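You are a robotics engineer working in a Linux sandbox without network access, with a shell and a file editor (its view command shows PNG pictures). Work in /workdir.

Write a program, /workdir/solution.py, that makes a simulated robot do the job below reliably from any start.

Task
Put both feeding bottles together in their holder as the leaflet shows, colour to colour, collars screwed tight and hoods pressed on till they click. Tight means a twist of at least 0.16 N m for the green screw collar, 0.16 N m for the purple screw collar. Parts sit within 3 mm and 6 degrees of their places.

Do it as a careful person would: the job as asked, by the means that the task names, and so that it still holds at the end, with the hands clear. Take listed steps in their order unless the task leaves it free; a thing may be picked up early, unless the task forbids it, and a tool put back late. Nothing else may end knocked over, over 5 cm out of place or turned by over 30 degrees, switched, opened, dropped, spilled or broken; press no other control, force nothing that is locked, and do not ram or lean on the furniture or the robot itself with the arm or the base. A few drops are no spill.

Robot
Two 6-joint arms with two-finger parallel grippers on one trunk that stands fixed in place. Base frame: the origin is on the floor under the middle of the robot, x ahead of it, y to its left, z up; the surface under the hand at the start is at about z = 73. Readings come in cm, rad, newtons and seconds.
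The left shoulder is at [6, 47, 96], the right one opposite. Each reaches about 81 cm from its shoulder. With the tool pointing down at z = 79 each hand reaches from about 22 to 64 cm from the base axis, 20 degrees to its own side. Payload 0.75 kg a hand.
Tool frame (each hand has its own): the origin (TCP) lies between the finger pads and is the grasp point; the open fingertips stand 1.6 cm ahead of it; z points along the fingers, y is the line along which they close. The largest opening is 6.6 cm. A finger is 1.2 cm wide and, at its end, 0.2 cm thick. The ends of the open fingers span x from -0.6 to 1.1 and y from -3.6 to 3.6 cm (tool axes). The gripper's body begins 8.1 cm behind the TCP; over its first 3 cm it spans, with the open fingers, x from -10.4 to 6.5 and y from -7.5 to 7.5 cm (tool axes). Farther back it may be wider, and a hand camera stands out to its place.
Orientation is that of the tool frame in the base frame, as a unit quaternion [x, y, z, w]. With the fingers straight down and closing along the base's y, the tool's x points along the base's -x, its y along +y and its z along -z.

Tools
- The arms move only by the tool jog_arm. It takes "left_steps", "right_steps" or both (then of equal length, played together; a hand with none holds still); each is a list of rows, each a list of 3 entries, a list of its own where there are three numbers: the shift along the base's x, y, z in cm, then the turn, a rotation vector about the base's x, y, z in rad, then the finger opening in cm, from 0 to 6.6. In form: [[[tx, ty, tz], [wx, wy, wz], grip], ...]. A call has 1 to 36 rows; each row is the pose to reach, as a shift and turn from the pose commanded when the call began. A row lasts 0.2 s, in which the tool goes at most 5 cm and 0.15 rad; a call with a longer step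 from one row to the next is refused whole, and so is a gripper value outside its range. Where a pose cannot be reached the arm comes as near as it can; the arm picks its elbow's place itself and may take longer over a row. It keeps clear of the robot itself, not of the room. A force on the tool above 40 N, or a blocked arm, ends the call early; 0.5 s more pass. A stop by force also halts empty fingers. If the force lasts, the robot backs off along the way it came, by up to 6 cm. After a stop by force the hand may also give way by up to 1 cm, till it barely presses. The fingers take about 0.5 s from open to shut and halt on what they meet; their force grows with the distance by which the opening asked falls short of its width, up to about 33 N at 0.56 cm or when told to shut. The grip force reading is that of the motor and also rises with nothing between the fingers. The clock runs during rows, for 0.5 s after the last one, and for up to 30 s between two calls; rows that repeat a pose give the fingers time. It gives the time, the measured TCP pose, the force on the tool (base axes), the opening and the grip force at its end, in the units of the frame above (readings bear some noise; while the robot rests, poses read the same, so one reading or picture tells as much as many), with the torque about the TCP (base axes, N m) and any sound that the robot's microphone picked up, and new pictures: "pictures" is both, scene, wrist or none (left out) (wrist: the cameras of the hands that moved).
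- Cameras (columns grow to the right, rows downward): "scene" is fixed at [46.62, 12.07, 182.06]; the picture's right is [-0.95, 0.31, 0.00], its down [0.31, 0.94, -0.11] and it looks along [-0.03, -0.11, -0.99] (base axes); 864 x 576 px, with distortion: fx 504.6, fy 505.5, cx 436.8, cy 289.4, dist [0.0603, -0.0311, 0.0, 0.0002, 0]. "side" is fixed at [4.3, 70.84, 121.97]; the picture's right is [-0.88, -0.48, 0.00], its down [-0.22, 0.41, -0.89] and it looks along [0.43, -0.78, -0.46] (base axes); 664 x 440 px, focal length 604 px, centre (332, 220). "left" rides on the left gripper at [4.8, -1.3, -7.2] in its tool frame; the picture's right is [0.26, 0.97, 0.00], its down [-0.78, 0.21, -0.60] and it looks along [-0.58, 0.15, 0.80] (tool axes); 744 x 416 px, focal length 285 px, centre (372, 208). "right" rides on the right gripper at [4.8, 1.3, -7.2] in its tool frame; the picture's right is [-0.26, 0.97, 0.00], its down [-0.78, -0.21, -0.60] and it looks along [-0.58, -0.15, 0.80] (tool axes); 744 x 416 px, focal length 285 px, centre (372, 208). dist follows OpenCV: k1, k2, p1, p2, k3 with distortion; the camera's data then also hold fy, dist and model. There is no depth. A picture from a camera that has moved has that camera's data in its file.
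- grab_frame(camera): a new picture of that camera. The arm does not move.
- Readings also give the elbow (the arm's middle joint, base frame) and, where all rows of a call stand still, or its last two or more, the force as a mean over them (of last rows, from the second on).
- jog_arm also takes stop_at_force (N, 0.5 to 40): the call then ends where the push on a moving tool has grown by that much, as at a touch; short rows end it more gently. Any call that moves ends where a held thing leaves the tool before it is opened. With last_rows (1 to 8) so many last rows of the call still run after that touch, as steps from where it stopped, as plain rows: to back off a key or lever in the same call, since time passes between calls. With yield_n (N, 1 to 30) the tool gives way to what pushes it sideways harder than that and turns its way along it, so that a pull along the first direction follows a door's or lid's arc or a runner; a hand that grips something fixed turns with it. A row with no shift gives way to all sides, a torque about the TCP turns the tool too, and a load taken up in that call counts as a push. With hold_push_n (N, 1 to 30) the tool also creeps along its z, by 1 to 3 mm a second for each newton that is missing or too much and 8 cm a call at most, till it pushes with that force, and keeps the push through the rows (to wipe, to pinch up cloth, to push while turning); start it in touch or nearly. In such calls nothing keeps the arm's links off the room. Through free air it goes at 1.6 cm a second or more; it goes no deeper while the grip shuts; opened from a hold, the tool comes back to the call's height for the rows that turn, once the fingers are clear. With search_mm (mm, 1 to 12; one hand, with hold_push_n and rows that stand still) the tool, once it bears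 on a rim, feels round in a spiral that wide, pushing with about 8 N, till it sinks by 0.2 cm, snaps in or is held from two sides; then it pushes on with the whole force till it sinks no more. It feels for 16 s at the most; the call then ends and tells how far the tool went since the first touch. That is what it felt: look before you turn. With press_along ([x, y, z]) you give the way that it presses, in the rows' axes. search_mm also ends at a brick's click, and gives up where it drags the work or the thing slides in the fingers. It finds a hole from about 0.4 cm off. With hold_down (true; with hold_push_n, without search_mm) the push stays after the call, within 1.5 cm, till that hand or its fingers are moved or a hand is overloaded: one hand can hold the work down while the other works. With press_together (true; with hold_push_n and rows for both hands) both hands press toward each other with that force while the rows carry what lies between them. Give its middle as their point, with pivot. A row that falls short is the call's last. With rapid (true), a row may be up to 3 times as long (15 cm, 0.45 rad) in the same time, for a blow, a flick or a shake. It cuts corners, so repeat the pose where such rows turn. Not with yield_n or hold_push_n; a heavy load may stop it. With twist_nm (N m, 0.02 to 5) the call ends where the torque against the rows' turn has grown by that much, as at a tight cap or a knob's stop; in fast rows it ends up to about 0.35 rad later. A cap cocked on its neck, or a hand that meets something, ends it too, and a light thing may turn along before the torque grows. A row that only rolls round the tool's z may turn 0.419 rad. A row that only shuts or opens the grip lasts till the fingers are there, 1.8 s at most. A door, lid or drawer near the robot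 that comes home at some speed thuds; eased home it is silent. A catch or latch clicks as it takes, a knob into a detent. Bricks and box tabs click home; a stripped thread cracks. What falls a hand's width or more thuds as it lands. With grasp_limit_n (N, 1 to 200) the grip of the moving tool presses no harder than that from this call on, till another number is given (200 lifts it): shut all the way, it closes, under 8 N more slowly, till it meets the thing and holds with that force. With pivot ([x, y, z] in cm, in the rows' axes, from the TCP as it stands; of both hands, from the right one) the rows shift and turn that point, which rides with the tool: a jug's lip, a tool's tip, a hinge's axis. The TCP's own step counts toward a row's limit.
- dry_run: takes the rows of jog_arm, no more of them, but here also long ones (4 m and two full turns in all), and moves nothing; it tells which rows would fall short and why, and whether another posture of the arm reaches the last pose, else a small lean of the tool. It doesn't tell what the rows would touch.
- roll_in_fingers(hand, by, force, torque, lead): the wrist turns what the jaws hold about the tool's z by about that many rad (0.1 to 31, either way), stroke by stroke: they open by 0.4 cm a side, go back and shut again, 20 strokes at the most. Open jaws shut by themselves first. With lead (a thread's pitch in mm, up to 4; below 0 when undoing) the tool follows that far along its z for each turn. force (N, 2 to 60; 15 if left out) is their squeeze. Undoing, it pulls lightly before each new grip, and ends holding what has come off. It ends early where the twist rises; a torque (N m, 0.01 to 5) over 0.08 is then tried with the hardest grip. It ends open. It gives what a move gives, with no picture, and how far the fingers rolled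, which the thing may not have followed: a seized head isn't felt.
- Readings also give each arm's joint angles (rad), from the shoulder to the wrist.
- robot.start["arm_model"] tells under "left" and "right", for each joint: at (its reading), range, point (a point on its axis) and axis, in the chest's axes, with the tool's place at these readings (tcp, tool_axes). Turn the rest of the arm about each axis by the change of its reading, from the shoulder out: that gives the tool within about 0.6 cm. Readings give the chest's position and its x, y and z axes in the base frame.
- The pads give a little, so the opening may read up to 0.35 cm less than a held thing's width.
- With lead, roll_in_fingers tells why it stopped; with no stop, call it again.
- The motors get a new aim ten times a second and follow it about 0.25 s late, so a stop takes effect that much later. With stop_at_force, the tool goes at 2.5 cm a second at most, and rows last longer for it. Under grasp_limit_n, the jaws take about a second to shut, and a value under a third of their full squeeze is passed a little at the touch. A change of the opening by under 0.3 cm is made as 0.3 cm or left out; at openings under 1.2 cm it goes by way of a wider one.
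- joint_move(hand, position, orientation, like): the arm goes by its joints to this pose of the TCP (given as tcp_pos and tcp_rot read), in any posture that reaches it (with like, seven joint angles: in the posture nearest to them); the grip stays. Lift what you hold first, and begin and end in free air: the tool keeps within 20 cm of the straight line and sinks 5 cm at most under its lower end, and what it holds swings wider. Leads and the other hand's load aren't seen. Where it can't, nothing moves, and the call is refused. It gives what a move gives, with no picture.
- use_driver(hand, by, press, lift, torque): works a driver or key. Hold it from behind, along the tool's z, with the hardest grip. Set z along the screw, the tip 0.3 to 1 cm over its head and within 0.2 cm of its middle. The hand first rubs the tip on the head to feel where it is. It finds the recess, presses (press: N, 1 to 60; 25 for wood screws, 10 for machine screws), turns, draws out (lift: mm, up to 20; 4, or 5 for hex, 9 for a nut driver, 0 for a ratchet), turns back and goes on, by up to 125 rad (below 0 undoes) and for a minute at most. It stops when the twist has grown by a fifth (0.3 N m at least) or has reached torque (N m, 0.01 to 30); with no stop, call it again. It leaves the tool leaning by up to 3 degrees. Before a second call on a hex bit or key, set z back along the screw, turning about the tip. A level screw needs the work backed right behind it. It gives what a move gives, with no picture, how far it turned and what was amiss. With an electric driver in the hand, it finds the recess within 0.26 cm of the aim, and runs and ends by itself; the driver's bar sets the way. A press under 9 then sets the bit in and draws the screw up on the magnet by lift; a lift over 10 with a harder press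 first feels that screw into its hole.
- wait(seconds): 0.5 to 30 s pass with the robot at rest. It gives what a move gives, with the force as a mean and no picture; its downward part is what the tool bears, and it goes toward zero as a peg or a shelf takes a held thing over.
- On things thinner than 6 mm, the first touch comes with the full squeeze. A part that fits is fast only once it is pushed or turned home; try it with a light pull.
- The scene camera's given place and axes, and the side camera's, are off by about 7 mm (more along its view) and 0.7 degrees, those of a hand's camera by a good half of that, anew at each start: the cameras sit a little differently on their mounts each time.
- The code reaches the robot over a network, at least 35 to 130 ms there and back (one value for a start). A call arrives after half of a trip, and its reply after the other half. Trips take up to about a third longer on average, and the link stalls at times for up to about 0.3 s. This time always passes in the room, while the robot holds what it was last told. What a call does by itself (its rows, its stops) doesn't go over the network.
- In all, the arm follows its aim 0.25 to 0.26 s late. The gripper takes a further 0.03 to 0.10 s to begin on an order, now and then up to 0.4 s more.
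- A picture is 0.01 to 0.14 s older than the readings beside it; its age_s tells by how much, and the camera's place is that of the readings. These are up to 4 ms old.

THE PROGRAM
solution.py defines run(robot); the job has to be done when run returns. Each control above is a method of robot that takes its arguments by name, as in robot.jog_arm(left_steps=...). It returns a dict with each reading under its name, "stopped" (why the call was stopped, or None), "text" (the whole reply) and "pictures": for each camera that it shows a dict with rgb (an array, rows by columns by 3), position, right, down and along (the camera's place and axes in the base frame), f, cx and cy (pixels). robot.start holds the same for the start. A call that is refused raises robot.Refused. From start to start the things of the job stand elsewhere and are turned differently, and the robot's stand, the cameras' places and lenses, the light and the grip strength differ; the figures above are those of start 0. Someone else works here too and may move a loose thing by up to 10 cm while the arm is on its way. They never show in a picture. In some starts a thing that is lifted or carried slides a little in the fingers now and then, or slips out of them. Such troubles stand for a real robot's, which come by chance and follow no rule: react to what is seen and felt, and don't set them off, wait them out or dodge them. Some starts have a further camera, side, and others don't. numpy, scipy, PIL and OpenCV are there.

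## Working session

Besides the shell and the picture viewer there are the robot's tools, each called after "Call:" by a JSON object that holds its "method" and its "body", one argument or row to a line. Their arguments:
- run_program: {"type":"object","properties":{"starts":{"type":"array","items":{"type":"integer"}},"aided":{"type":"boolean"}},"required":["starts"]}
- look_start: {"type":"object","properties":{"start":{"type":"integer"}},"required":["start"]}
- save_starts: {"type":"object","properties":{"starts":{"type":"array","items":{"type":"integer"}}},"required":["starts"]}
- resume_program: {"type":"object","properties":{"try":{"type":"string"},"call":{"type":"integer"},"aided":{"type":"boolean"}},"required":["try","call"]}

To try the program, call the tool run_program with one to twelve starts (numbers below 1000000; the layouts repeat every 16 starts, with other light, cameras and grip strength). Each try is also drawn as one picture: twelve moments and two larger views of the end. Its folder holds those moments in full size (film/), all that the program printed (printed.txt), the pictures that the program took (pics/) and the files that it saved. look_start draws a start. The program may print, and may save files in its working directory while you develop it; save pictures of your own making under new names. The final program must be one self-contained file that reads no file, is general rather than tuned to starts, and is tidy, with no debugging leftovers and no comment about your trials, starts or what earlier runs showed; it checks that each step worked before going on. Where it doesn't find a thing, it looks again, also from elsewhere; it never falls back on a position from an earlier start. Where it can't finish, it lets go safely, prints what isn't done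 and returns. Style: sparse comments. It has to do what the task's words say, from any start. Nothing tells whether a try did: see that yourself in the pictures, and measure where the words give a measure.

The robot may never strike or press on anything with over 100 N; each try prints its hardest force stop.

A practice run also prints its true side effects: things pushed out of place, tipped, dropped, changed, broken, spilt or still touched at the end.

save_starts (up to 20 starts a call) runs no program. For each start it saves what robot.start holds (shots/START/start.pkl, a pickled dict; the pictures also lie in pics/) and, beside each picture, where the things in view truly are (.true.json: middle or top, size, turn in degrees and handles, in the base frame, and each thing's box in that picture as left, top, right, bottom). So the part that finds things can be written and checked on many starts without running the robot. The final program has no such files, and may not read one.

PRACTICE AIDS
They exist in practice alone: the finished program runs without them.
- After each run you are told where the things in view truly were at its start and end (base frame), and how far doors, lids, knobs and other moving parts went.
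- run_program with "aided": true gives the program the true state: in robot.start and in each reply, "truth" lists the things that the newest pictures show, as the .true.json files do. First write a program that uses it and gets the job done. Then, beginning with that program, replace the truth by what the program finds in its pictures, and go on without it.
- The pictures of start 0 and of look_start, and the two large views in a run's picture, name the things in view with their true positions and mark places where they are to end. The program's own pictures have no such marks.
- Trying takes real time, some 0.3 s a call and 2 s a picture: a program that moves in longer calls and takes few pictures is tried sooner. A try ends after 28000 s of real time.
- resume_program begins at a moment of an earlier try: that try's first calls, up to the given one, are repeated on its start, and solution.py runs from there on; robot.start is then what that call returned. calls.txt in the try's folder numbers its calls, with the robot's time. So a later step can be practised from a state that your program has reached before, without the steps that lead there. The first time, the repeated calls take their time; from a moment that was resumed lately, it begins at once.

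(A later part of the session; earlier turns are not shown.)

View /tmp/g0.png

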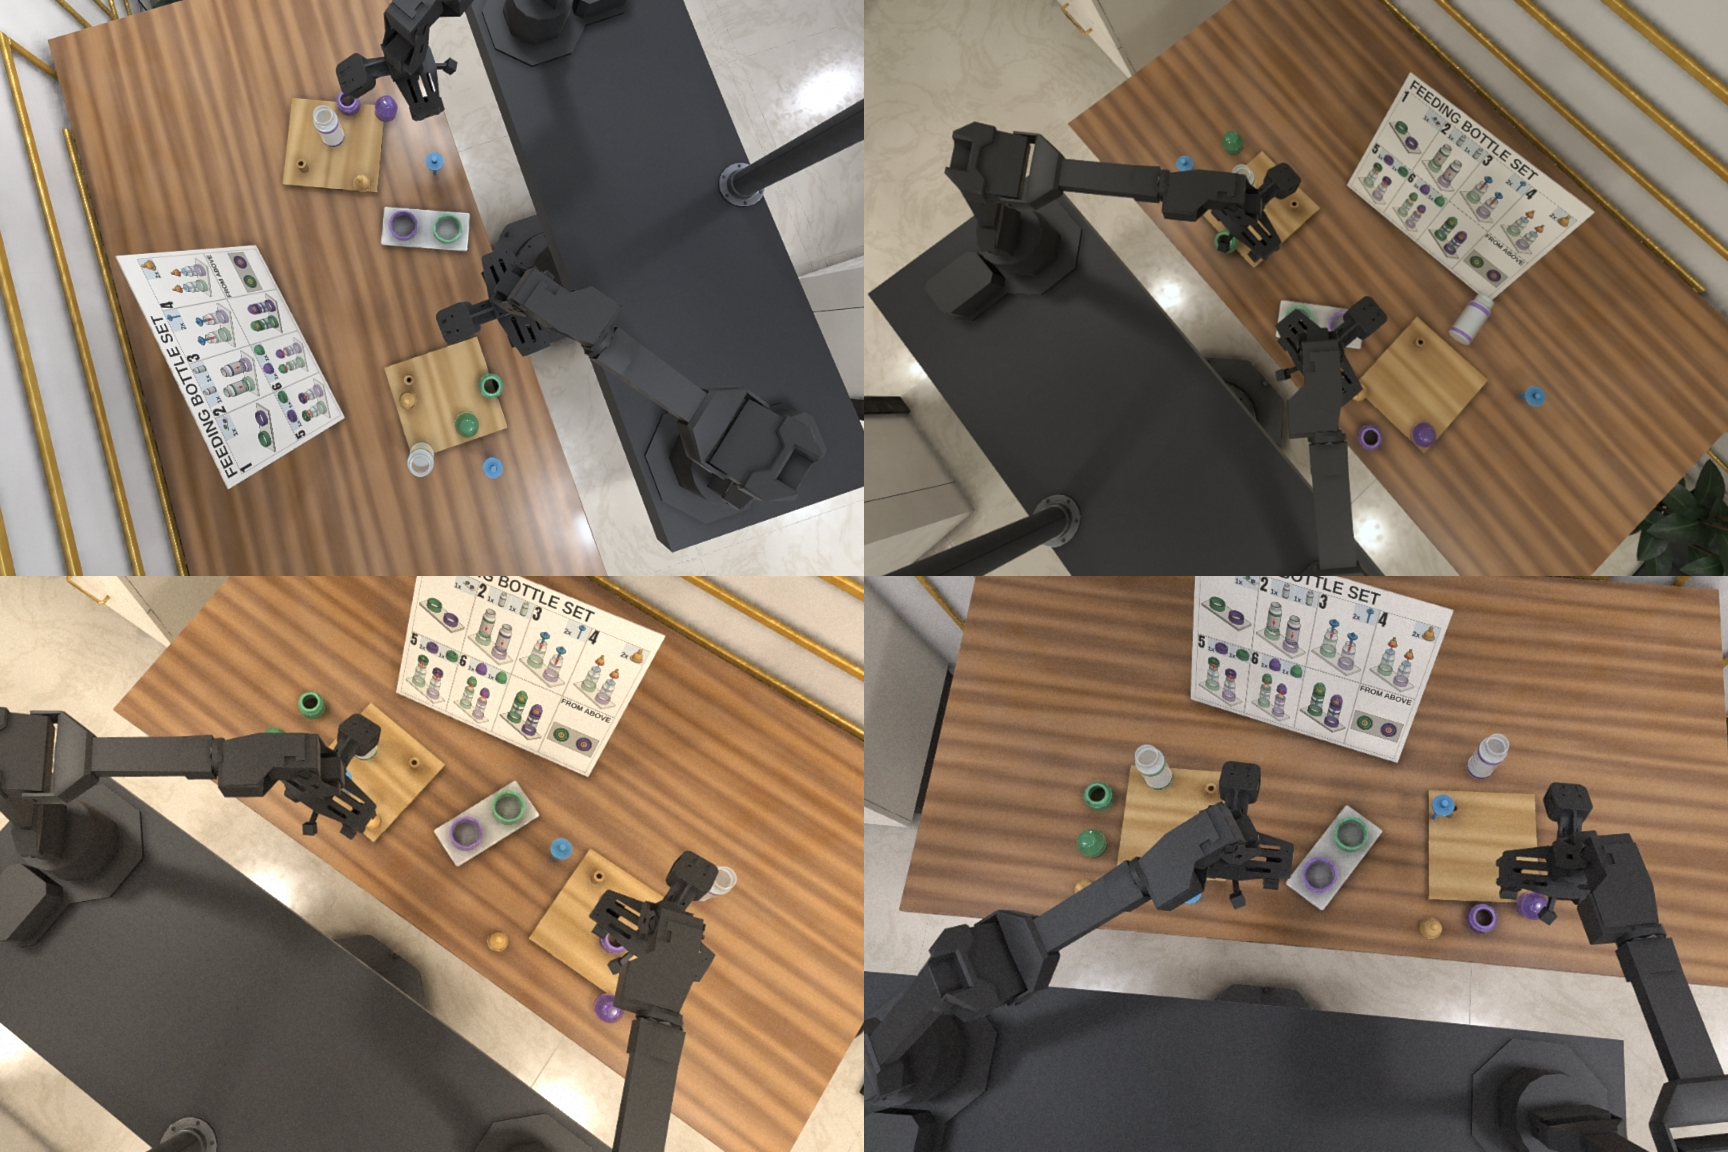

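View /tmp/g1.png

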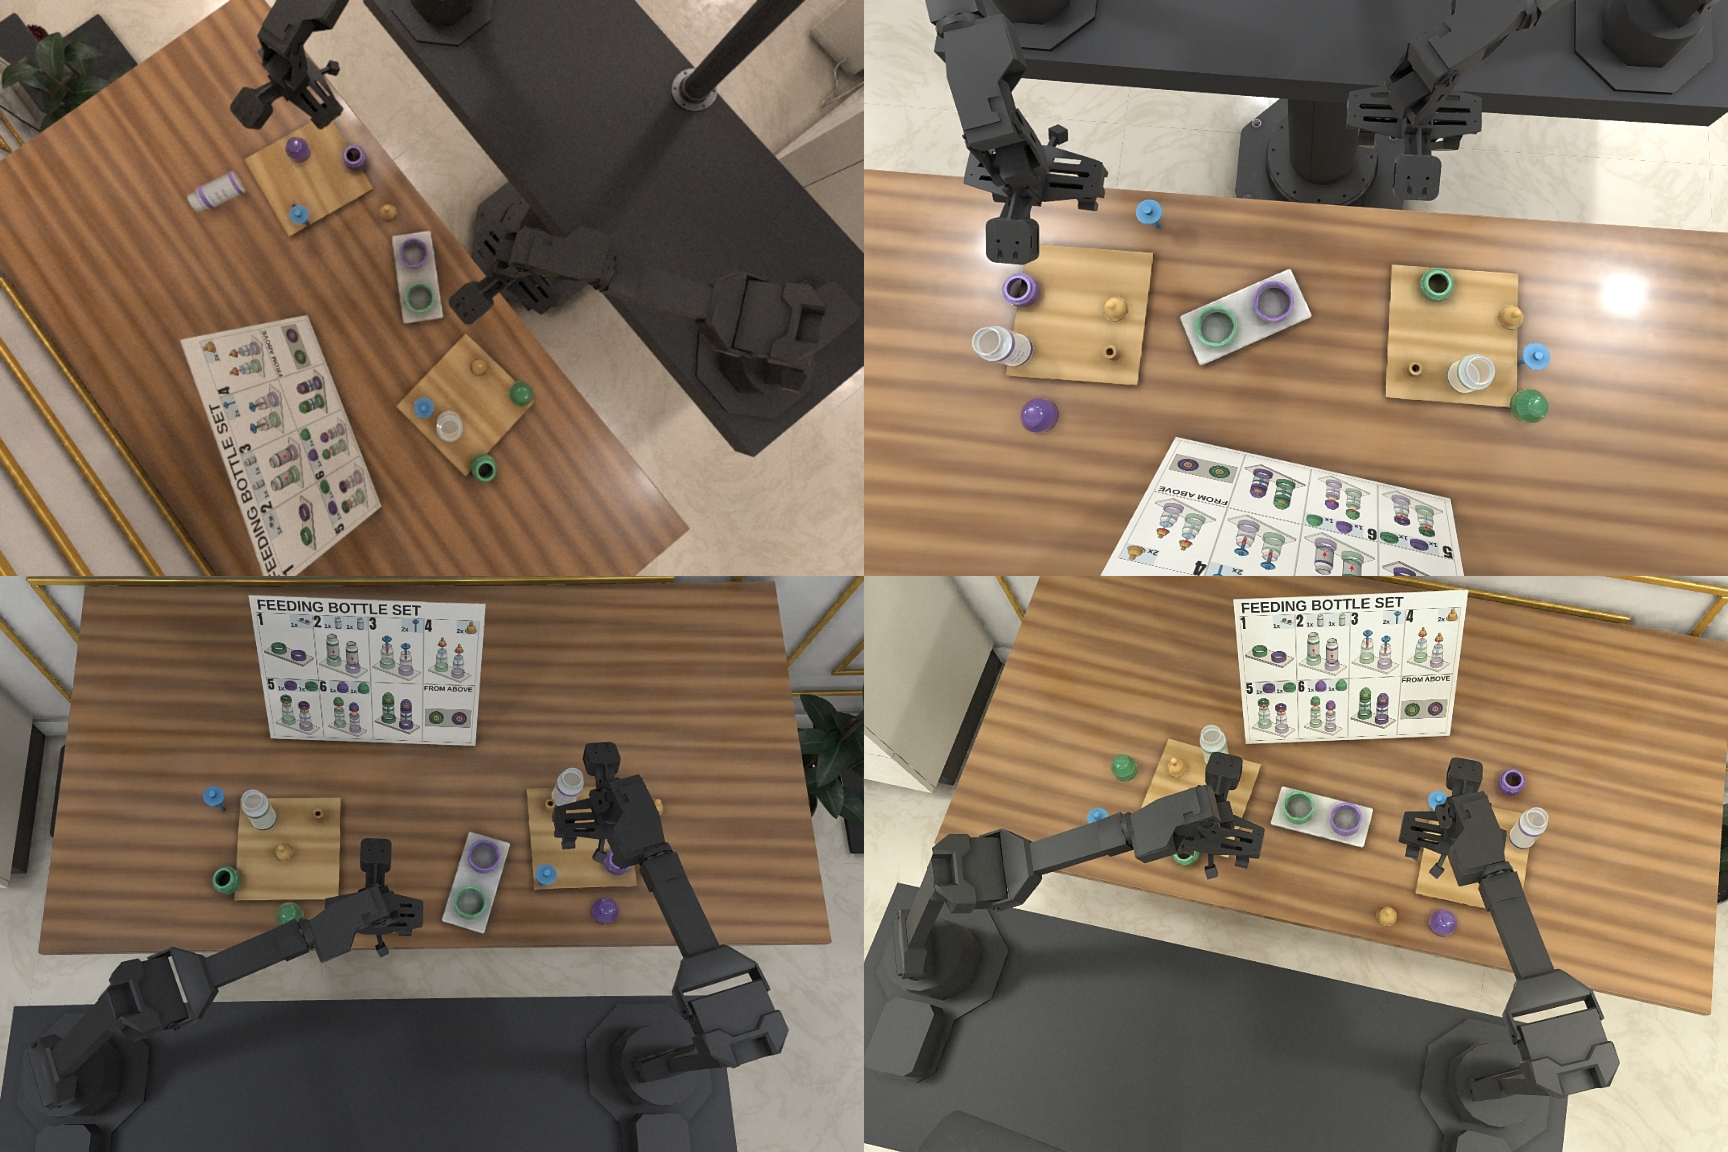

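View /tmp/g2.png

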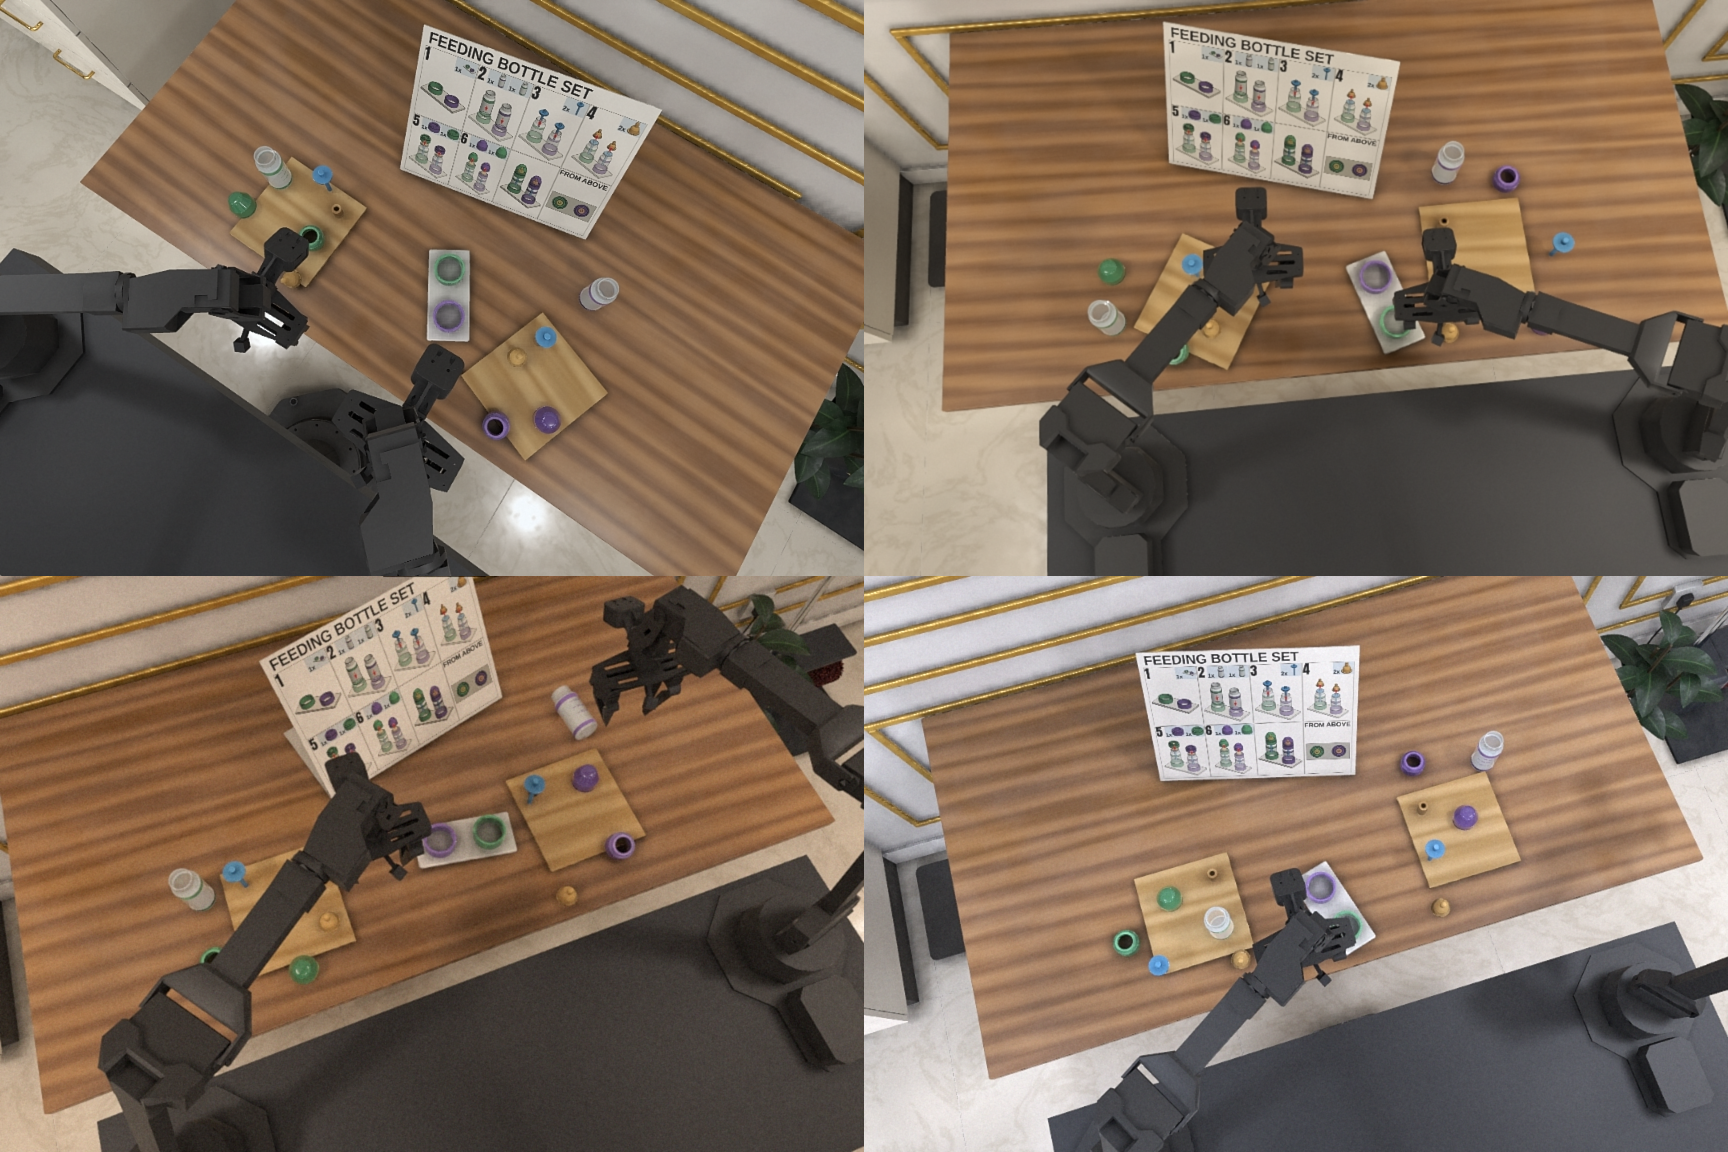

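View /tmp/g3.png

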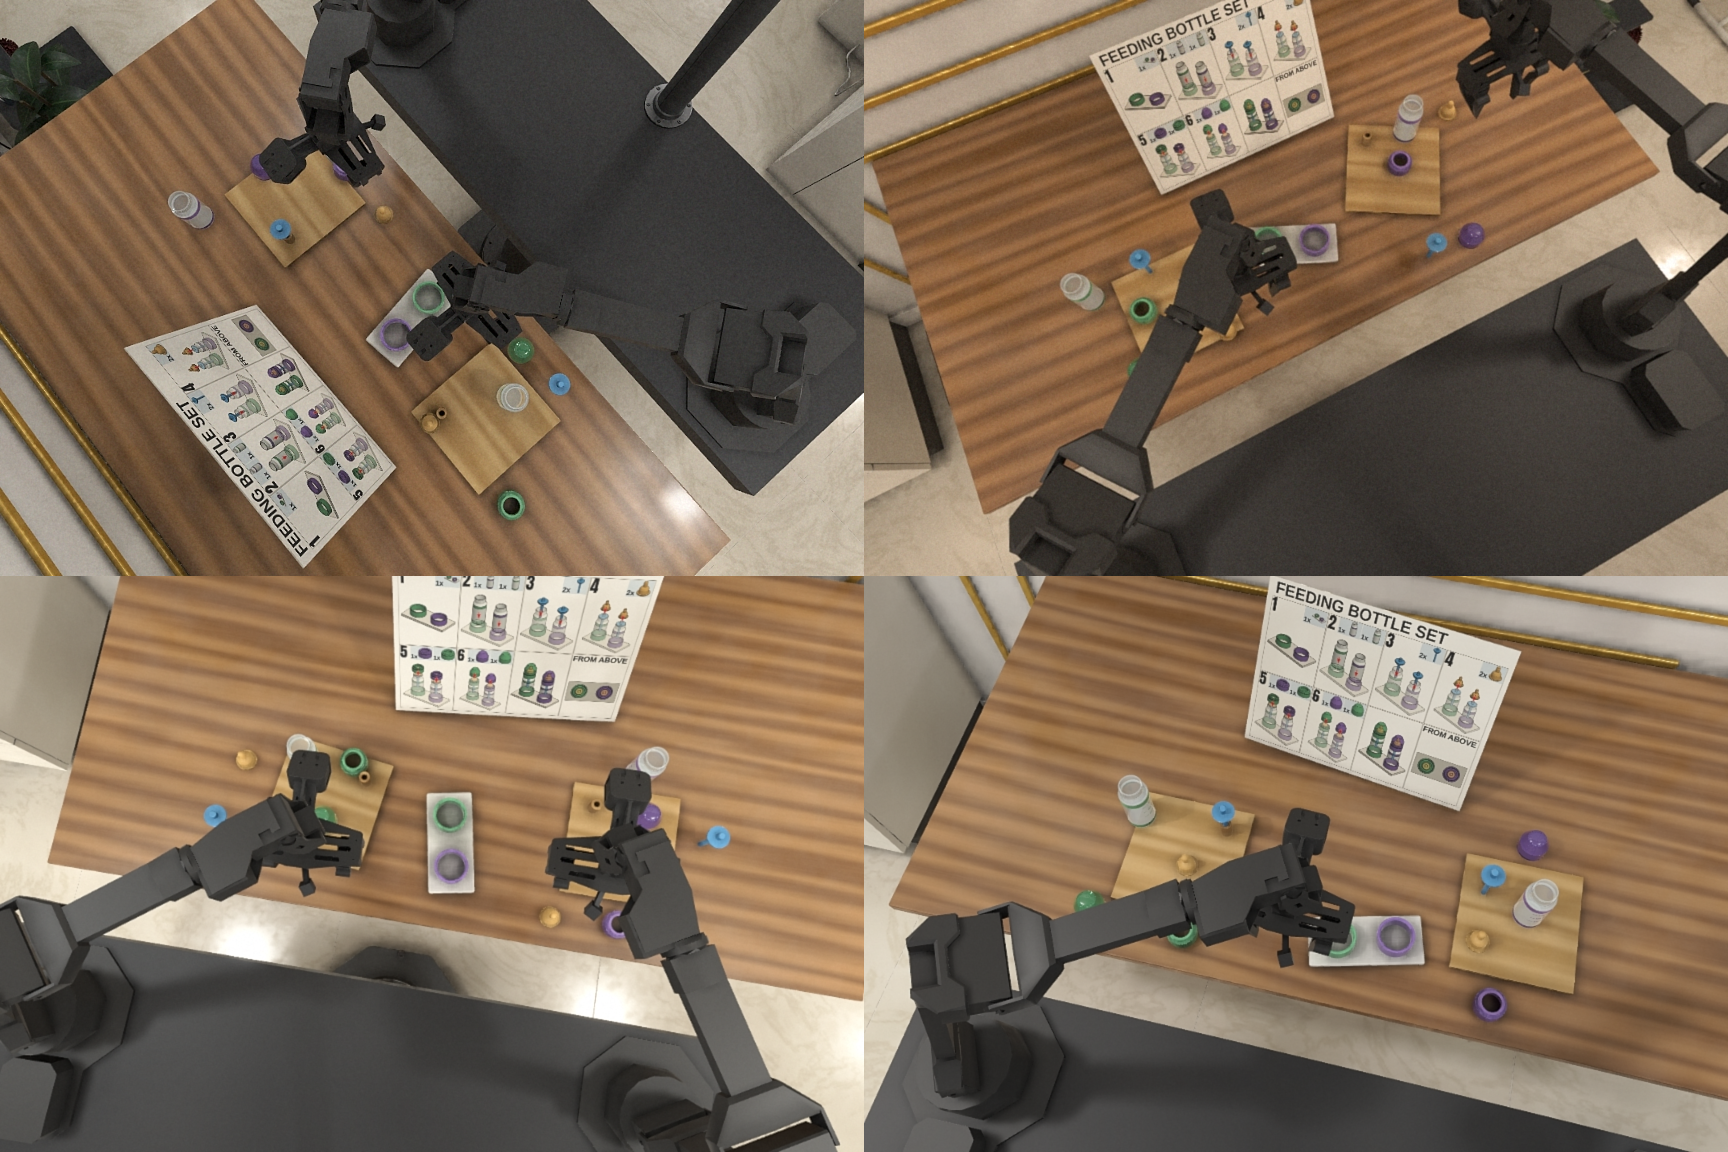

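```bash
cd /workdir; python3 -c "
from PIL import Image
im=Image.open('shots/0/pics/000_side.png'); im.crop((60,240,340,430)).resize((1400,950),Image.LANCZOS).save('/tmp/a.png')
"
```

```text
(no output)
```

View /tmp/a.png

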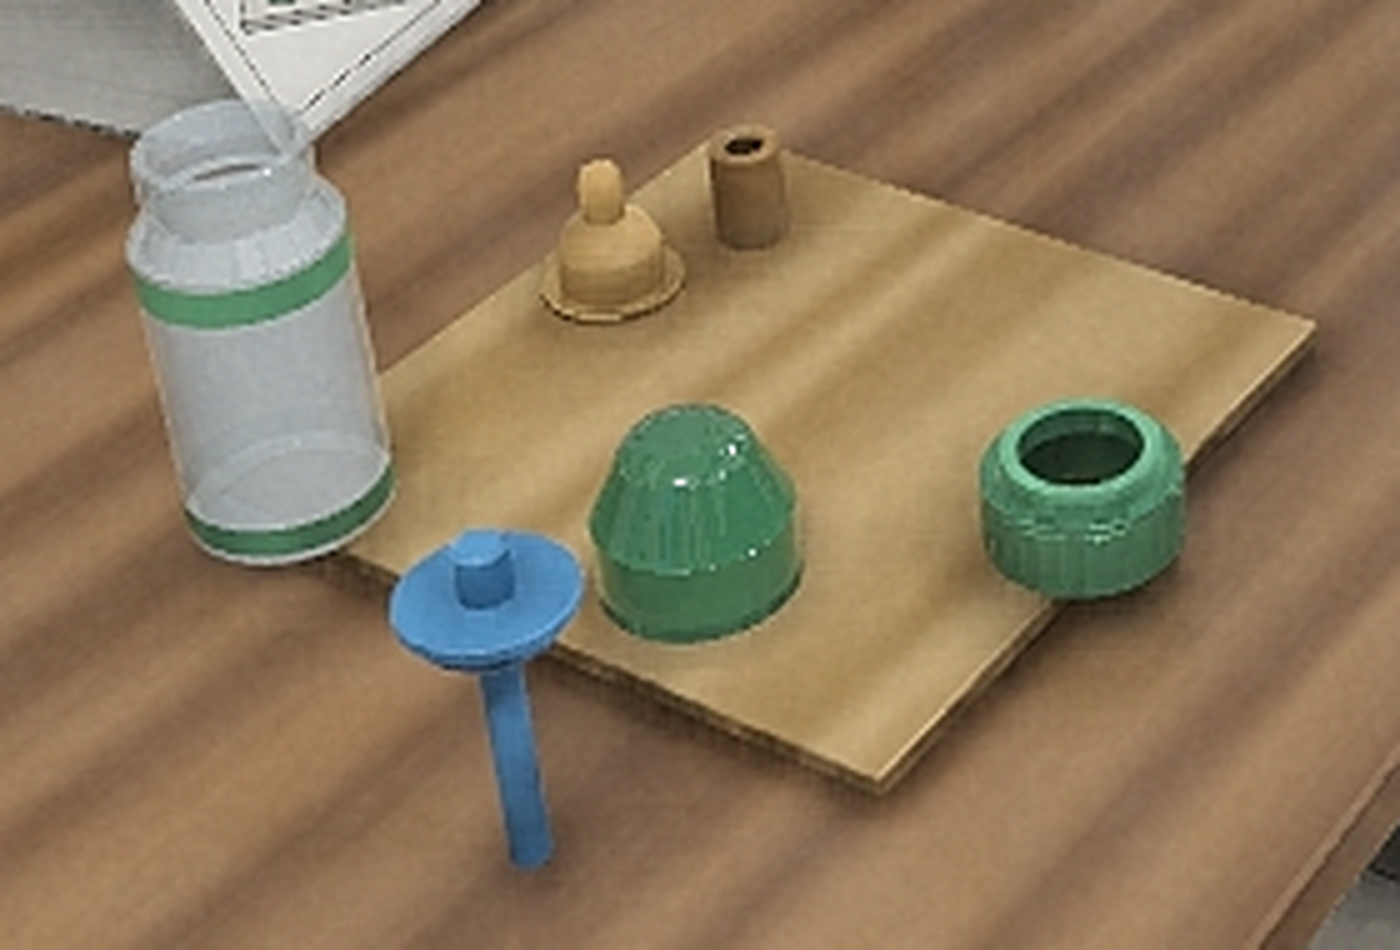

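```bash
cd /workdir; python3 -c "
import importlib
for m in ['torch','sklearn','matplotlib','numba','mujoco','skimage','jax']:
    try: importlib.import_module(m); print(m,'ok')
    except Exception as e: print(m,'no')
"; which gcc g++ cc
cat > solution.py <<'EOF'
import pickle, time
import numpy as np
from scipy.spatial.transform import Rotation as Rot

LOG = []
def run(robot):
    def call(name, **k):
        t=time.time()
        try:
            r = getattr(robot, name)(**k)
        except robot.Refused as e:
            print('REFUSED', name, e); return None
        LOG.append((name, k, r))
        print('==', name, {a:b for a,b in k.items() if 'steps' not in a}, round(time.time()-t,2))
        return r
    LOG.append(('start', {}, robot.start))
    print([a for a in dir(robot) if not a.startswith('_')])
    r = call('jog_arm', right_steps=[[[1,0,0],[0,0,0],6.6]])
    print(r['text']); print(r.keys())
    r = call('dry_run', right_steps=[[[40,20,-15],[0,0,0],6.6]])
    print(r)
    r = call('grab_frame', camera='right')
    print(r['text']); print(r.keys())
    r = call('wait', seconds=0.5)
    print(r['text'])
    cmd = {h: [np.array(robot.start[h+'_tcp_pos']), Rot.from_quat(robot.start[h+'_tcp_rot'])] for h in ('left','right')}
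    cmd['right'][0] = cmd['right'][0] + [1,0,0]
    def go(h, p, R, grip=6.6, pic='wrist'):
        d = np.array(p)-cmd[h][0]; w = (R*cmd[h][1].inv()).as_rotvec()
        n = int(max(np.linalg.norm(d)/2.5, np.linalg.norm(w)/0.12, 1))+1
        rows = [[list(d*(i+1)/n), list(w*(i+1)/n), grip] for i in range(n)]
        rows += [rows[-1]]*2
        r = call('jog_arm', **{h+'_steps': rows}, pictures=pic)
        cmd[h] = [np.array(p,float), R]
        print(h, 'cmd', np.round(p,2), 'err', np.round(np.array(r[h+'_tcp_pos'])-p,2), np.round(np.degrees((Rot.from_quat(r[h+'_tcp_rot'])*R.inv()).as_rotvec()),2), r[h+'_force'], r['stopped'])
        return r
    down = Rot.from_quat([0,1,0,0])
    def ori(yaw, tilt):
        return Rot.from_euler('z', yaw, degrees=True)*Rot.from_euler('y', -tilt, degrees=True)*down
    go('left', [30,35,100], ori(0,0))
    for p,yaw,tilt in [([36,-25,96],0,0),([36,-25,96],40,0),([40,-18,92],50,0),([40,-18,92],90,0),([44,-30,94],0,0),([44,-30,94],-40,0),([50,-35,95],0,-20),([50,-35,95],10,20),([44,-12,90],45,25),([44,-12,90],45,-10),([36,-36,92],20,0),([36,-36,92],20,0)]:
        go('right', p, ori(yaw,tilt))
    for g in (5,4,3,2,1,0):
        r=go('right', [36,-36,92], ori(20,0), grip=g)
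        print(r['right_width'], r['right_grip_force'])
    go('right', [30,-45,100], ori(0,0))
    for p,yaw,tilt in [([40,25,96],0,0),([40,25,96],-40,0),([45,18,92],-50,0),([45,18,92],-90,0),([44,30,94],0,0),([44,30,94],40,0),([50,25,95],0,-20),([50,25,95],-10,20),([40,-6,90],-55,35),([36,0,90],-55,0),([36,30,92],-20,0)]:
        go('left', p, ori(yaw,tilt))
    for g in (5,4,3,2,1,0):
        r=go('left', [36,30,92], ori(-20,0), grip=g)
        print(r['left_width'], r['left_grip_force'])
    call('grab_frame', camera='scene')
    pickle.dump(LOG, open('log.pkl','wb'))
EOF
```

```text
torch no
sklearn no
matplotlib no
numba no
mujoco ok
skimage no
jax nowhich: no gcc in (/usr/local/sbin:/usr/local/bin:/usr/sbin:/usr/bin:/sbin:/bin)
which: no g++ in (/usr/local/sbin:/usr/local/bin:/usr/sbin:/usr/bin:/sbin:/bin)
which: no cc in (/usr/local/sbin:/usr/local/bin:/usr/sbin:/usr/bin:/sbin:/bin)
```

Call:
{"method": "run_program", "body": {
  "starts": [0],
  "aided": true
}}

```text
start 0: the program ran to its end; ended at 84 s after 42 calls; force stops 0; side effects: none; picture: runs/002_start0/film.png
truly, at the start (base frame, cm): twin bottle holder middle [41.1, -13.9, 74.8], turned -23.0 degrees; green banded bottle middle [56.8, 31.3, 79.2], turned 62.0 degrees; blue vent tube middle [43.9, 36.9, 77.4], turned 20.0 degrees; amber teat middle [56.2, 20.0, 75.8], turned 104.0 degrees; purple banded bottle middle [54.0, -40.2, 79.2], turned 28.0 degrees; blue vent tube middle [35.1, -25.4, 77.4], turned -7.0 degrees; amber teat middle [51.3, -28.0, 75.8], turned 159.0 degrees; green screw collar middle [38.7, 22.6, 75.1], turned 10.0 degrees; green teat hood middle [46.0, 28.5, 75.9], turned -90.0 degrees; purple screw collar middle [48.5, -46.1, 75.1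], turned -119.0 degrees; purple teat hood middle [40.8, -42.3, 75.6], turned 108.0 degrees; purple bottle board middle [54.4, -38.4, 74.9], turned -113.0 degrees; green bottle board middle [48.5, 22.0, 74.9], turned -90.0 degrees
truly, at the end (base frame, cm): twin bottle holder middle [41.1, -13.9, 74.8], turned -23.0 degrees; green banded bottle middle [56.8, 31.3, 79.2], turned 62.0 degrees; blue vent tube middle [43.9, 36.9, 77.4], turned 20.0 degrees; amber teat middle [56.2, 20.0, 75.8], turned 104.0 degrees; purple banded bottle middle [54.0, -40.2, 79.2], turned 28.0 degrees; blue vent tube middle [35.1, -25.4, 77.4], turned -7.0 degrees; amber teat middle [51.3, -28.0, 75.8], turned 159.0 degrees; green screw collar middle [38.7, 22.6, 75.1], turned 10.0 degrees; green teat hood middle [46.0, 28.5, 75.9], turned -90.0 degrees; purple screw collar middle [48.5, -46.1, 75.1], turned -119.0 degrees; purple teat hood middle [40.8, -42.3, 75.6], turned 108.0 degrees; green bottle board middle [48.5, 22.0, 74.9], turned -90.0 degrees; purple bottle board middle [54.4, -38.4, 74.9], turned -113.0 degrees
 0.04] [2.7, 1.0, -0.9] None
1.01 0.1
== jog_arm {'pictures': 'wrist'} 1.5
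right cmd [ 36 -36  92] err [-0.11 -0.02 -0.11] [0.28 0.4  0.04] [2.4, 0.7, -0.6] None
0.0 25.6
== jog_arm {'pictures': 'wrist'} 1.77
right cmd [ 30 -45 100] err [0.08 0.18 0.09] [0.57 0.11 0.46] [3.0, 0.5, 0.2] None
== jog_arm {'pictures': 'wrist'} 1.83
left cmd [40 25 96] err [-0.29  0.46  0.22] [-0.57  0.46 -0.11] [-3.6, 2.1, -1.0] None
== jog_arm {'pictures': 'wrist'} 1.96
left cmd [40 25 96] err [-0.42  0.24  0.21] [-0.68  1.47  0.38] [-3.9, 2.4, -0.9] None
== jog_arm {'pictures': 'wrist'} 1.47
left cmd [45 18 92] err [-0.33  0.49  0.07] [-0.71  1.47  0.82] [-4.3, 3.5, -1.0] None
== jog_arm {'pictures': 'wrist'} 1.71
left cmd [45 18 92] err [-0.29  0.42  0.12] [0.08 2.35 0.65] [-5.2, 3.5, -1.2] None
== jog_arm {'pictures': 'wrist'} 2.66
left cmd [44 30 94] err [-0.14 -0.18 -0.13] [-0.57  0.46 -0.69] [4.0, -2.6, 0.5] None
== jog_arm {'pictures': 'wrist'} 1.65
left cmd [44 30 94] err [-0.04  0.05 -0.1 ] [ 0.11  0.04 -0.27] [3.1, -1.4, 0.0] None
== jog_arm {'pictures': 'wrist'} 1.92
left cmd [50 25 95] err [-0.19  0.21  0.13] [-0.31  0.51  0.87] [-7.3, 3.6, -1.6] None
== jog_arm {'pictures': 'wrist'} 1.65
left cmd [50 25 95] err [-0.06  0.27 -0.51] [-0.36  1.43 -0.45] [4.6, -1.7, 0.0] None
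== jog_arm {'pictures': 'wrist'} 2.44
left cmd [40 -6 90] err [-0.15  0.67 -0.34] [ 0.4   1.32 -0.43] [-3.2, 5.1, 0.5] None
== jog_arm {'pictures': 'wrist'} 1.94
left cmd [36  0 90] err [-0.34  0.28 -0.11] [-0.13  1.23 -0.28] [-3.2, 5.9, -0.7] None
== jog_arm {'pictures': 'wrist'} 2.49
left cmd [36 30 92] err [-0.22  0.02  0.26] [-0.9   0.86 -0.04] [2.6, -2.6, -0.1] None
== jog_arm {'pictures': 'wrist'} 1.45
left cmd [36 30 92] err [-0.19  0.06  0.26] [-0.69  0.7  -0.28] [4.3, -2.5, -0.7] None
4.99 0.0
== jog_arm {'pictures': 'wrist'} 1.46
left cmd [36 30 92] err [-0.27  0.04  0.26] [-0.88  0.97 -0.15] [1.8, -0.9, -0.1] None
4.02 0.1
== jog_arm {'pictures': 'wrist'} 1.48
left cmd [36 30 92] err [-0.23  0.09  0.26] [-0.8   0.72 -0.17] [1.4, -1.8, -0.1] None
3.0 0.1
== jog_arm {'pictures': 'wrist'} 1.36
left cmd [36 30 92] err [-0.35  0.06  0.27] [-0.74  1.06 -0.17] [1.2, -0.1, 0.3] None
1.99 0.0
== jog_arm {'pictures': 'wrist'} 1.51
left cmd [36 30 92] err [-0.28  0.12  0.26] [-0.76  0.95 -0.28] [1.9, -1.1, 0.0] None
1.01 0.1
== jog_arm {'pictures': 'wrist'} 1.34
left cmd [36 30 92] err [-0.25  0.04  0.24] [-0.92  0.74 -0.17] [2.3, -1.9, -0.2] None
0.0 26.3
== grab_frame {'camera': 'scene'} 1.05
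```

```bash
cd /workdir; ls runs/002_start0 runs/002_start0/pics | head -40; head -c 7000 runs/002_start0/printed.txt; head -20 runs/002_start0/calls.txt | cut -c1-200
```

```text
runs/002_start0:
calls.txt
film
film.png
log.pkl
pics
printed.txt
solution.py

runs/002_start0/pics:
000_left.json
000_left.png
000_right.json
000_right.png
000_scene.json
000_scene.png
000_side.json
000_side.png
003_right.json
003_right.png
005_left.json
005_left.png
007_right.json
007_right.png
008_right.json
008_right.png
009_right.json
009_right.png
011_right.json
011_right.png
012_right.json
012_right.png
014_right.json
014_right.png
015_right.json
015_right.png
016_right.json
016_right.png
018_right.json
018_right.png
['Refused', 'start']
== jog_arm {} 0.52
time: 0.8
left_tcp_pos: [34.18, 8.94, 103.62]
left_tcp_rot: [0.002, 1.0, 0.009, -0.007]
left_force: [0.8, -1.7, 1.4]
left_moment: [0.05, 0.0, 0.0]
left_width: 6.59
left_grip_force: 0.0
left_joint angles: [0.932, 0.431, 0.0, 1.045, 0.002, 1.688, 0.93]
left_elbow: [16.7, 32.6, 120.79]
right_tcp_pos: [37.07, -29.25, 101.09]
right_tcp_rot: [-0.002, 1.0, -0.004, -0.01]
right_force: [-3.4, -1.1, -1.2]
right_moment: [0.03, -0.07, -0.07]
right_width: 6.59
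right_grip_force: 0.1
right_joint angles: [0.518, 0.021, 0.0, 1.71, 0.003, 1.431, 0.513]
right_elbow: [11.68, -43.7, 125.9]
right joints allow a turn about the tool's z of: [2.443, -3.491]
chest position: [0.01, 0.0, 95.99]
chest axes: [[1.0, 0.0, 0.0], [0.0, 1.0, 0.0], [0.0, 0.0, 1.0]]
dict_keys(['stopped', 'text', 'time', 'left_tcp_pos', 'left_tcp_rot', 'left_force', 'left_moment', 'left_width', 'left_grip_force', 'left_joint angles', 'left_elbow', 'right_tcp_pos', 'right_tcp_rot', 'right_force', 'right_moment', 'right_width', 'right_grip_force', 'right_joint angles', 'right_elbow', "right joints allow a turn about the tool's z of", 'chest position', 'chest axes', 'truth', 'pictures'])
== dry_run {} 0.13
{'stopped': None, 'text': 'right hand would fall short: row 1 (row 1: the arm is stretched; short by 24.4 cm and 0.0 rad; no clear posture reaches the last pose from here)', 'right hand would fall short': 'row 1 (row 1: the arm is stretched; short by 24.4 cm and 0.0 rad; no clear posture reaches the last pose from here)', 'truth': [{'name': 'twin bottle holder', 'centre': [41.1, -13.9, 74.8], 'size': [19.0, 8.5, 3.5], 'yaw': -23.0, 'tilt': 0, 'foot_top_z': [73.0, 76.5]}, {'name': 'green banded bottle', 'centre': [56.8, 31.3, 79.2], 'size': [5.1, 5.1, 10.8], 'yaw': 62.0, 'tilt': 0, 'foot_top_z': [73.8, 84.6]}, {'name': 'blue vent tube', 'centre': [43.9, 36.9, 77.4], 'size': [3.9, 3.9, 8.8], 'yaw': 20.0, 'tilt': 0, 'foot_top_z': [73.0, 81.8]}, {'name': 'amber teat', 'centre': [56.2, 20.0, 75.8], 'size': [3.9, 3.9, 4.0], 'yaw': 104.0, 'tilt': 0, 'foot_top_z': [73.8, 77.8]}, {'name': 'purple banded bottle', 'centre': [54.0, -40.2, 79.2], 'size': [5.1, 5.1, 10.8], 'yaw': 28.0, 'tilt': 0, 'foot_top_z': [73.8, 84.6]}, {'name': 'blue vent tube', 'centre': [35.1, -25.4, 77.4],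 'size': [3.9, 3.9, 8.8], 'yaw': -7.0, 'tilt': 0, 'foot_top_z': [73.0, 81.8]}, {'name': 'amber teat', 'centre': [51.3, -28.0, 75.8], 'size': [3.9, 3.9, 4.0], 'yaw': 159.0, 'tilt': 0, 'foot_top_z': [73.8, 77.8]}, {'name': 'green screw collar', 'centre': [38.7, 22.6, 75.1], 'size': [5.0, 5.0, 2.6], 'yaw': 10.0, 'tilt': 0, 'foot_top_z': [73.8, 76.5]}, {'name': 'green teat hood', 'centre': [46.0, 28.5, 75.9], 'size': [4.9, 4.9, 4.3], 'yaw': -90.0, 'tilt': 0, 'foot_top_z': [73.8, 78.1]}, {'name': 'purple screw collar', 'centre': [48.5, -46.1, 75.1], 'size': [5.0, 5.0, 2.6], 'yaw': -119.0, 'tilt': 0, 'foot_top_z': [73.8, 76.5]}, {'name': 'purple teat hood', 'centre': [40.8, -42.3, 75.6], 'size': [4.9, 4.9, 4.3], 'yaw': 108.0, 'tilt': 13, 'foot_top_z': [72.9, 78.4]}, {'name': 'purple bottle board', 'centre': [54.4, -38.4, 74.9], 'size': [20.0, 21.0, 3.8], 'yaw': -113.0, 'tilt': 0, 'foot_top_z': [73.0, 76.8]}, {'name': 'green bottle board', 'centre': [48.5, 22.0, 74.9], 'size': [20.0, 21.0, 3.8], 'yaw': -90.0, 'tilt': 0, 'foot_top_z': [73.0, 76.8]}], 'pictures': {}}
== grab_frame {'camera': 'right'} 0.52
taken
dict_keys(['stopped', 'text', 'taken', 'truth', 'pictures'])
== wait {'seconds': 0.5} 0.6
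time: 2.1
left_tcp_pos: [34.18, 8.94, 103.61]
left_tcp_rot: [0.002, 1.0, 0.009, -0.008]
left_force: [1.3, -1.2, 0.7]
left_mean force: [1.1, -1.42, 1.03]
left_moment: [0.04, -0.01, 0.0]
left_width: 6.59
left_grip_force: 0.2
left_joint angles: [0.932, 0.431, 0.0, 1.045, 0.002, 1.688, 0.93]
left_elbow: [16.7, 32.6, 120.79]
right_tcp_pos: [37.1, -29.24, 101.11]
right_tcp_rot: [-0.002, 1.0, -0.004, -0.01]
right_force: [-2.2, -1.6, -1.9]
right_mean force: [-3.14, -1.18, -1.13]
right_moment: [0.0, -0.05, -0.02]
right_width: 6.59
right_grip_force: 0.1
right_joint angles: [0.517, 0.023, 0.0, 1.709, 0.003, 1.431, 0.513]
right_elbow: [11.68, -43.7, 125.9]
chest position: [0.01, 0.0, 95.99]
chest axes: [[1.0, 0.0, 0.0], [0.0, 1.0, 0.0], [0.0, 0.0, 1.0]]
== jog_arm {'pictures': 'wrist'} 2.15
left cmd [ 30  35 100] err [-0.02 -0.09  0.63] [-0.92  0.   -0.34] [1.6, -1.6, 0.7] None
== jog_arm {'pictures': 'wrist'} 1.52
right cmd [ 36 -25  96] err [ 0.12 -0.09  0.39] [ 0.34 -0.34 -0.11] [0.1, 0.0, 2.3] None
== jog_arm {'pictures': 'wrist'} 1.66
right cmd [ 36 -25  96] err [-0.11 -0.03  0.2 ] [ 0.46  0.41 -0.23] [-1.7, -0.1, 0.4] None
== jog_arm {'pictures': 'wrist'} 1.36
right cmd [ 40 -18  92] err [-0.16 -0.49 -0.18] [ 0.08  0.92 -0.71] [-3.0, -2.9, -0.8] None
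== jog_arm {'pictures': 'wrist'} 1.77
right cmd [ 40 -18  92] err [-0.25 -0.27 -0.17] [ 0.24  1.7  -0.32] [-2.6, -1.7, 0.1] None
== jog_arm {'pictures': 'wrist'} 2.42
right cmd [ 44 -30  94] err [-0.15  0.19 -0.62] [-0.34  0.92  0.8 ] [1.8, 1.9, -0.8] None
== jog_arm {'pictures': 'wrist'} 1.89
right cmd [ 44 -30  94] err [-0.09 -0.05 -0.57] [-0.93  0.46  0.48] [1.0, 1.4, 0.0] None
== jog_arm {'pictures': 'wrist'} 1.83
right cmd [ 50 -35  95] err [-0.25  0.25 -0.13] [ 0.09  0.28 -0.13] [-5.4, -1.0, -1.4] None
== jog_arm {'pictures': 'wrist'} 1.88
right cmd [ 50 -35  95] err [ 0.01 -0.2  -0.65] [ 0.18  1.19 -0.4 ] [3.9, 0.4, -0.3] None
== jog_arm {'pictures': 'wrist'} 2.45
right cmd [ 44 -12  90] err [-0.25 -0.52 -0.39] [ 0.05  0.92 -0.11] [-3.1, -2.8, -0.1] None
== jog_arm {'pictures': 'wrist'} 1.75
right cmd [ 44 -12  90] err [ 0.08 -0.39 -0.28] [ 0.26  0.9  -0.34] [-3.1, -2.6, 0.7] None
== jog_arm {'pictures': 'wrist'} 2.44
right cmd [ 36 -36  92] err [-0.07  0.14 -0.09] [0.39 0.42 0.17] [2.4, 1.4, -0.7] None
== jog_arm {'pictures': 'wrist'} 1.25
right cmd [ 36 -36  92] err [-0.08  0.13 -0.09] [0.39 0.42 0.17] [2.8, 1.4, -0.6] None
== jog_arm {'pictures': 'wrist'} 1.55
right cmd [ 36 -36  92] err [-0.07  0.09 -0.1 ] [0.48 0.55 0.28] [1.9, 1.5, 0.0] None
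4.99 0.1
== jog_arm {'pictures': 'wrist'} 1.42
right cmd [ 36 -36  92] err [-0.06  0.09 -0.1 ] [0.5  0.44 0.28] [4.4, 1.5, -0.2] None
4.02 0.1
== jog_arm {'pictures': 'wrist'} 1.28
right cmd [ 36 -36  92] err [-0.07  0.05 -0.11] [0.39 0.42 0.04] [2.4, 0.9, 0.5] None
3.0 0.2
== jog_arm {'pictures': 'wrist'} 1.34
right cmd [ 36 -36  92] err [-0.07  0.05 -0.12] [0.39 0.42 0.04] [2.7, 1.1, -0.1] None
1.99 0.0
== jog_arm {'pictures': 'wrist'} 1.27
right cmd [ 36 -36  92] err [-0.07  0.06 -0.12] [0.52 0.33 0.04] [2.7, 1.0, -0.9] None
1.01 0.1
== jog_arm {'pictures': 'wrist'} 1.5
right cmd [ 36 -36  92] err [-0.11 -0.02 -0.11] [0.28 0.4  0.04] [2.4, 0.7, -0.6] None
0.0 25.6
== jog_arm {'pictures': 'wrist'} 1.77
right cmd [ 30 -45 100] err [0.08 0.18 0.09] [0.57 0.11 0.46] [3.0, 0.5, 0.2] None
== jog_arm {'pictures': 'wrist'} 1.83
left cmd [40 25 96] err [-0.29  0.46  0.22] [-0.57  0.46 -0.11] [-3.6, 2.1, -1.0] None
== jog_arm {'pictures': 'wrist'} 1.91 0.8 s jog_arm
2 0.9 s dry_run
3 1.0 s grab_frame
4 2.1 s wait
5 5.3 s jog_arm
6 6.9 s jog_arm
7 9.1 s jog_arm
8 10.9 s jog_arm
9 13.2 s jog_arm
10 17.0 s jog_arm
11 19.2 s jog_arm
12 21.6 s jog_arm
13 23.8 s jog_arm
14 26.9 s jog_arm
15 29.1 s jog_arm
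16 32.3 s jog_arm
17 33.7 s jog_arm
18 35.5 s jog_arm
19 37.1 s jog_arm
20 38.7 s jog_arm
```

```bash
cd /workdir; mkdir -p dev; cat > dev/sheet.py <<'EOF'
import sys, cv2, numpy as np
def sheet(files, out, cols=2, scale=1.0):
    ims=[]
    for f in files:
        im=cv2.imread(f) if isinstance(f,str) else f
        im=cv2.resize(im,None,fx=scale,fy=scale,interpolation=cv2.INTER_AREA if scale<1 else cv2.INTER_CUBIC)
        if isinstance(f,str): cv2.putText(im,f.split('/')[-1],(4,14),0,0.5,(0,255,255),1)
        ims.append(im)
    h=max(i.shape[0] for i in ims); w=max(i.shape[1] for i in ims)
    rows=(len(ims)+cols-1)//cols
    W=np.zeros((rows*h,cols*w,3),np.uint8)
    for k,im in enumerate(ims):
        W[(k//cols)*h:(k//cols)*h+im.shape[0],(k%cols)*w:(k%cols)*w+im.shape[1]]=im
    cv2.imwrite(out,W)
if __name__=='__main__':
    sheet(sys.argv[4:],sys.argv[1],int(sys.argv[2]),float(sys.argv[3]))
EOF
ls runs/002_start0/pics | grep png | tr '\n' ' '; python3 - <<'EOF'
import pickle
L=pickle.load(open('/workdir/runs/002_start0/log.pkl','rb'))
for i,(n,k,r) in enumerate(L): print(i,n,list(r['pictures']), end=' | ')
print(L[9][2]['truth'][0], L[9][2]['pictures']['right'].keys())
EOF
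```

```text
000_left.png 000_right.png 000_scene.png 000_side.png 003_right.png 005_left.png 007_right.png 008_right.png 009_right.png 011_right.png 012_right.png 014_right.png 015_right.png 016_right.png 018_right.png 019_right.png 021_right.png 022_right.png 023_right.png 025_right.png 026_right.png 027_right.png 028_right.png 030_right.png 031_right.png 032_left.png 034_left.png 035_left.png 036_left.png 038_left.png 039_left.png 041_left.png 042_left.png 043_left.png 045_left.png 046_left.png 048_left.png 049_left.png 050_left.png 051_left.png 053_left.png 054_left.png 055_scene.png 0 start ['scene', 'right', 'left', 'side'] | 1 jog_arm [] | 2 dry_run [] | 3 grab_frame ['right'] | 4 wait [] | 5 jog_arm ['left'] | 6 jog_arm ['right'] | 7 jog_arm ['right'] | 8 jog_arm ['right'] | 9 jog_arm ['right'] | 10 jog_arm ['right'] | 11 jog_arm ['right'] | 12 jog_arm ['right'] | 13 jog_arm ['right'] | 14 jog_arm ['right'] | 15 jog_arm ['right'] | 16 jog_arm ['right'] | 17 jog_arm ['right'] | 18 jog_arm ['right'] | 19 jog_arm ['right'] | 20 jog_arm ['right'] | 21 jog_arm ['right'] | 22 jog_arm ['right'] | 23 jog_arm ['right'] | 24 jog_arm ['right'] | 25 jog_arm ['left'] | 26 jog_arm ['left'] | 27 jog_arm ['left'] | 28 jog_arm ['left'] | 29 jog_arm ['left'] | 30 jog_arm ['left'] | 31 jog_arm ['left'] | 32 jog_arm ['left'] | 33 jog_arm ['left'] | 34 jog_arm ['left'] | 35 jog_arm ['left'] | 36 jog_arm ['left'] | 37 jog_arm ['left'] | 38 jog_arm ['left'] | 39 jog_arm ['left'] | 40 jog_arm ['left'] | 41 jog_arm ['left'] | 42 grab_frame ['scene'] | {'name': 'twin bottle holder', 'centre': [41.1, -13.9, 74.8], 'size': [19.0, 8.5, 3.5], 'yaw': -23.0, 'tilt': 0, 'foot_top_z': [73.0, 76.5]} dict_keys(['position', 'right', 'down', 'along', 'f', 'cx', 'cy', 'age_s', 'rgb'])
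```

```bash
cd /workdir; P=runs/002_start0/pics; python3 dev/sheet.py /tmp/a.png 2 1.2 $P/009_right.png $P/012_right.png $P/018_right.png $P/030_right.png $P/035_left.png $P/038_left.png
```

```text
(no output)
```

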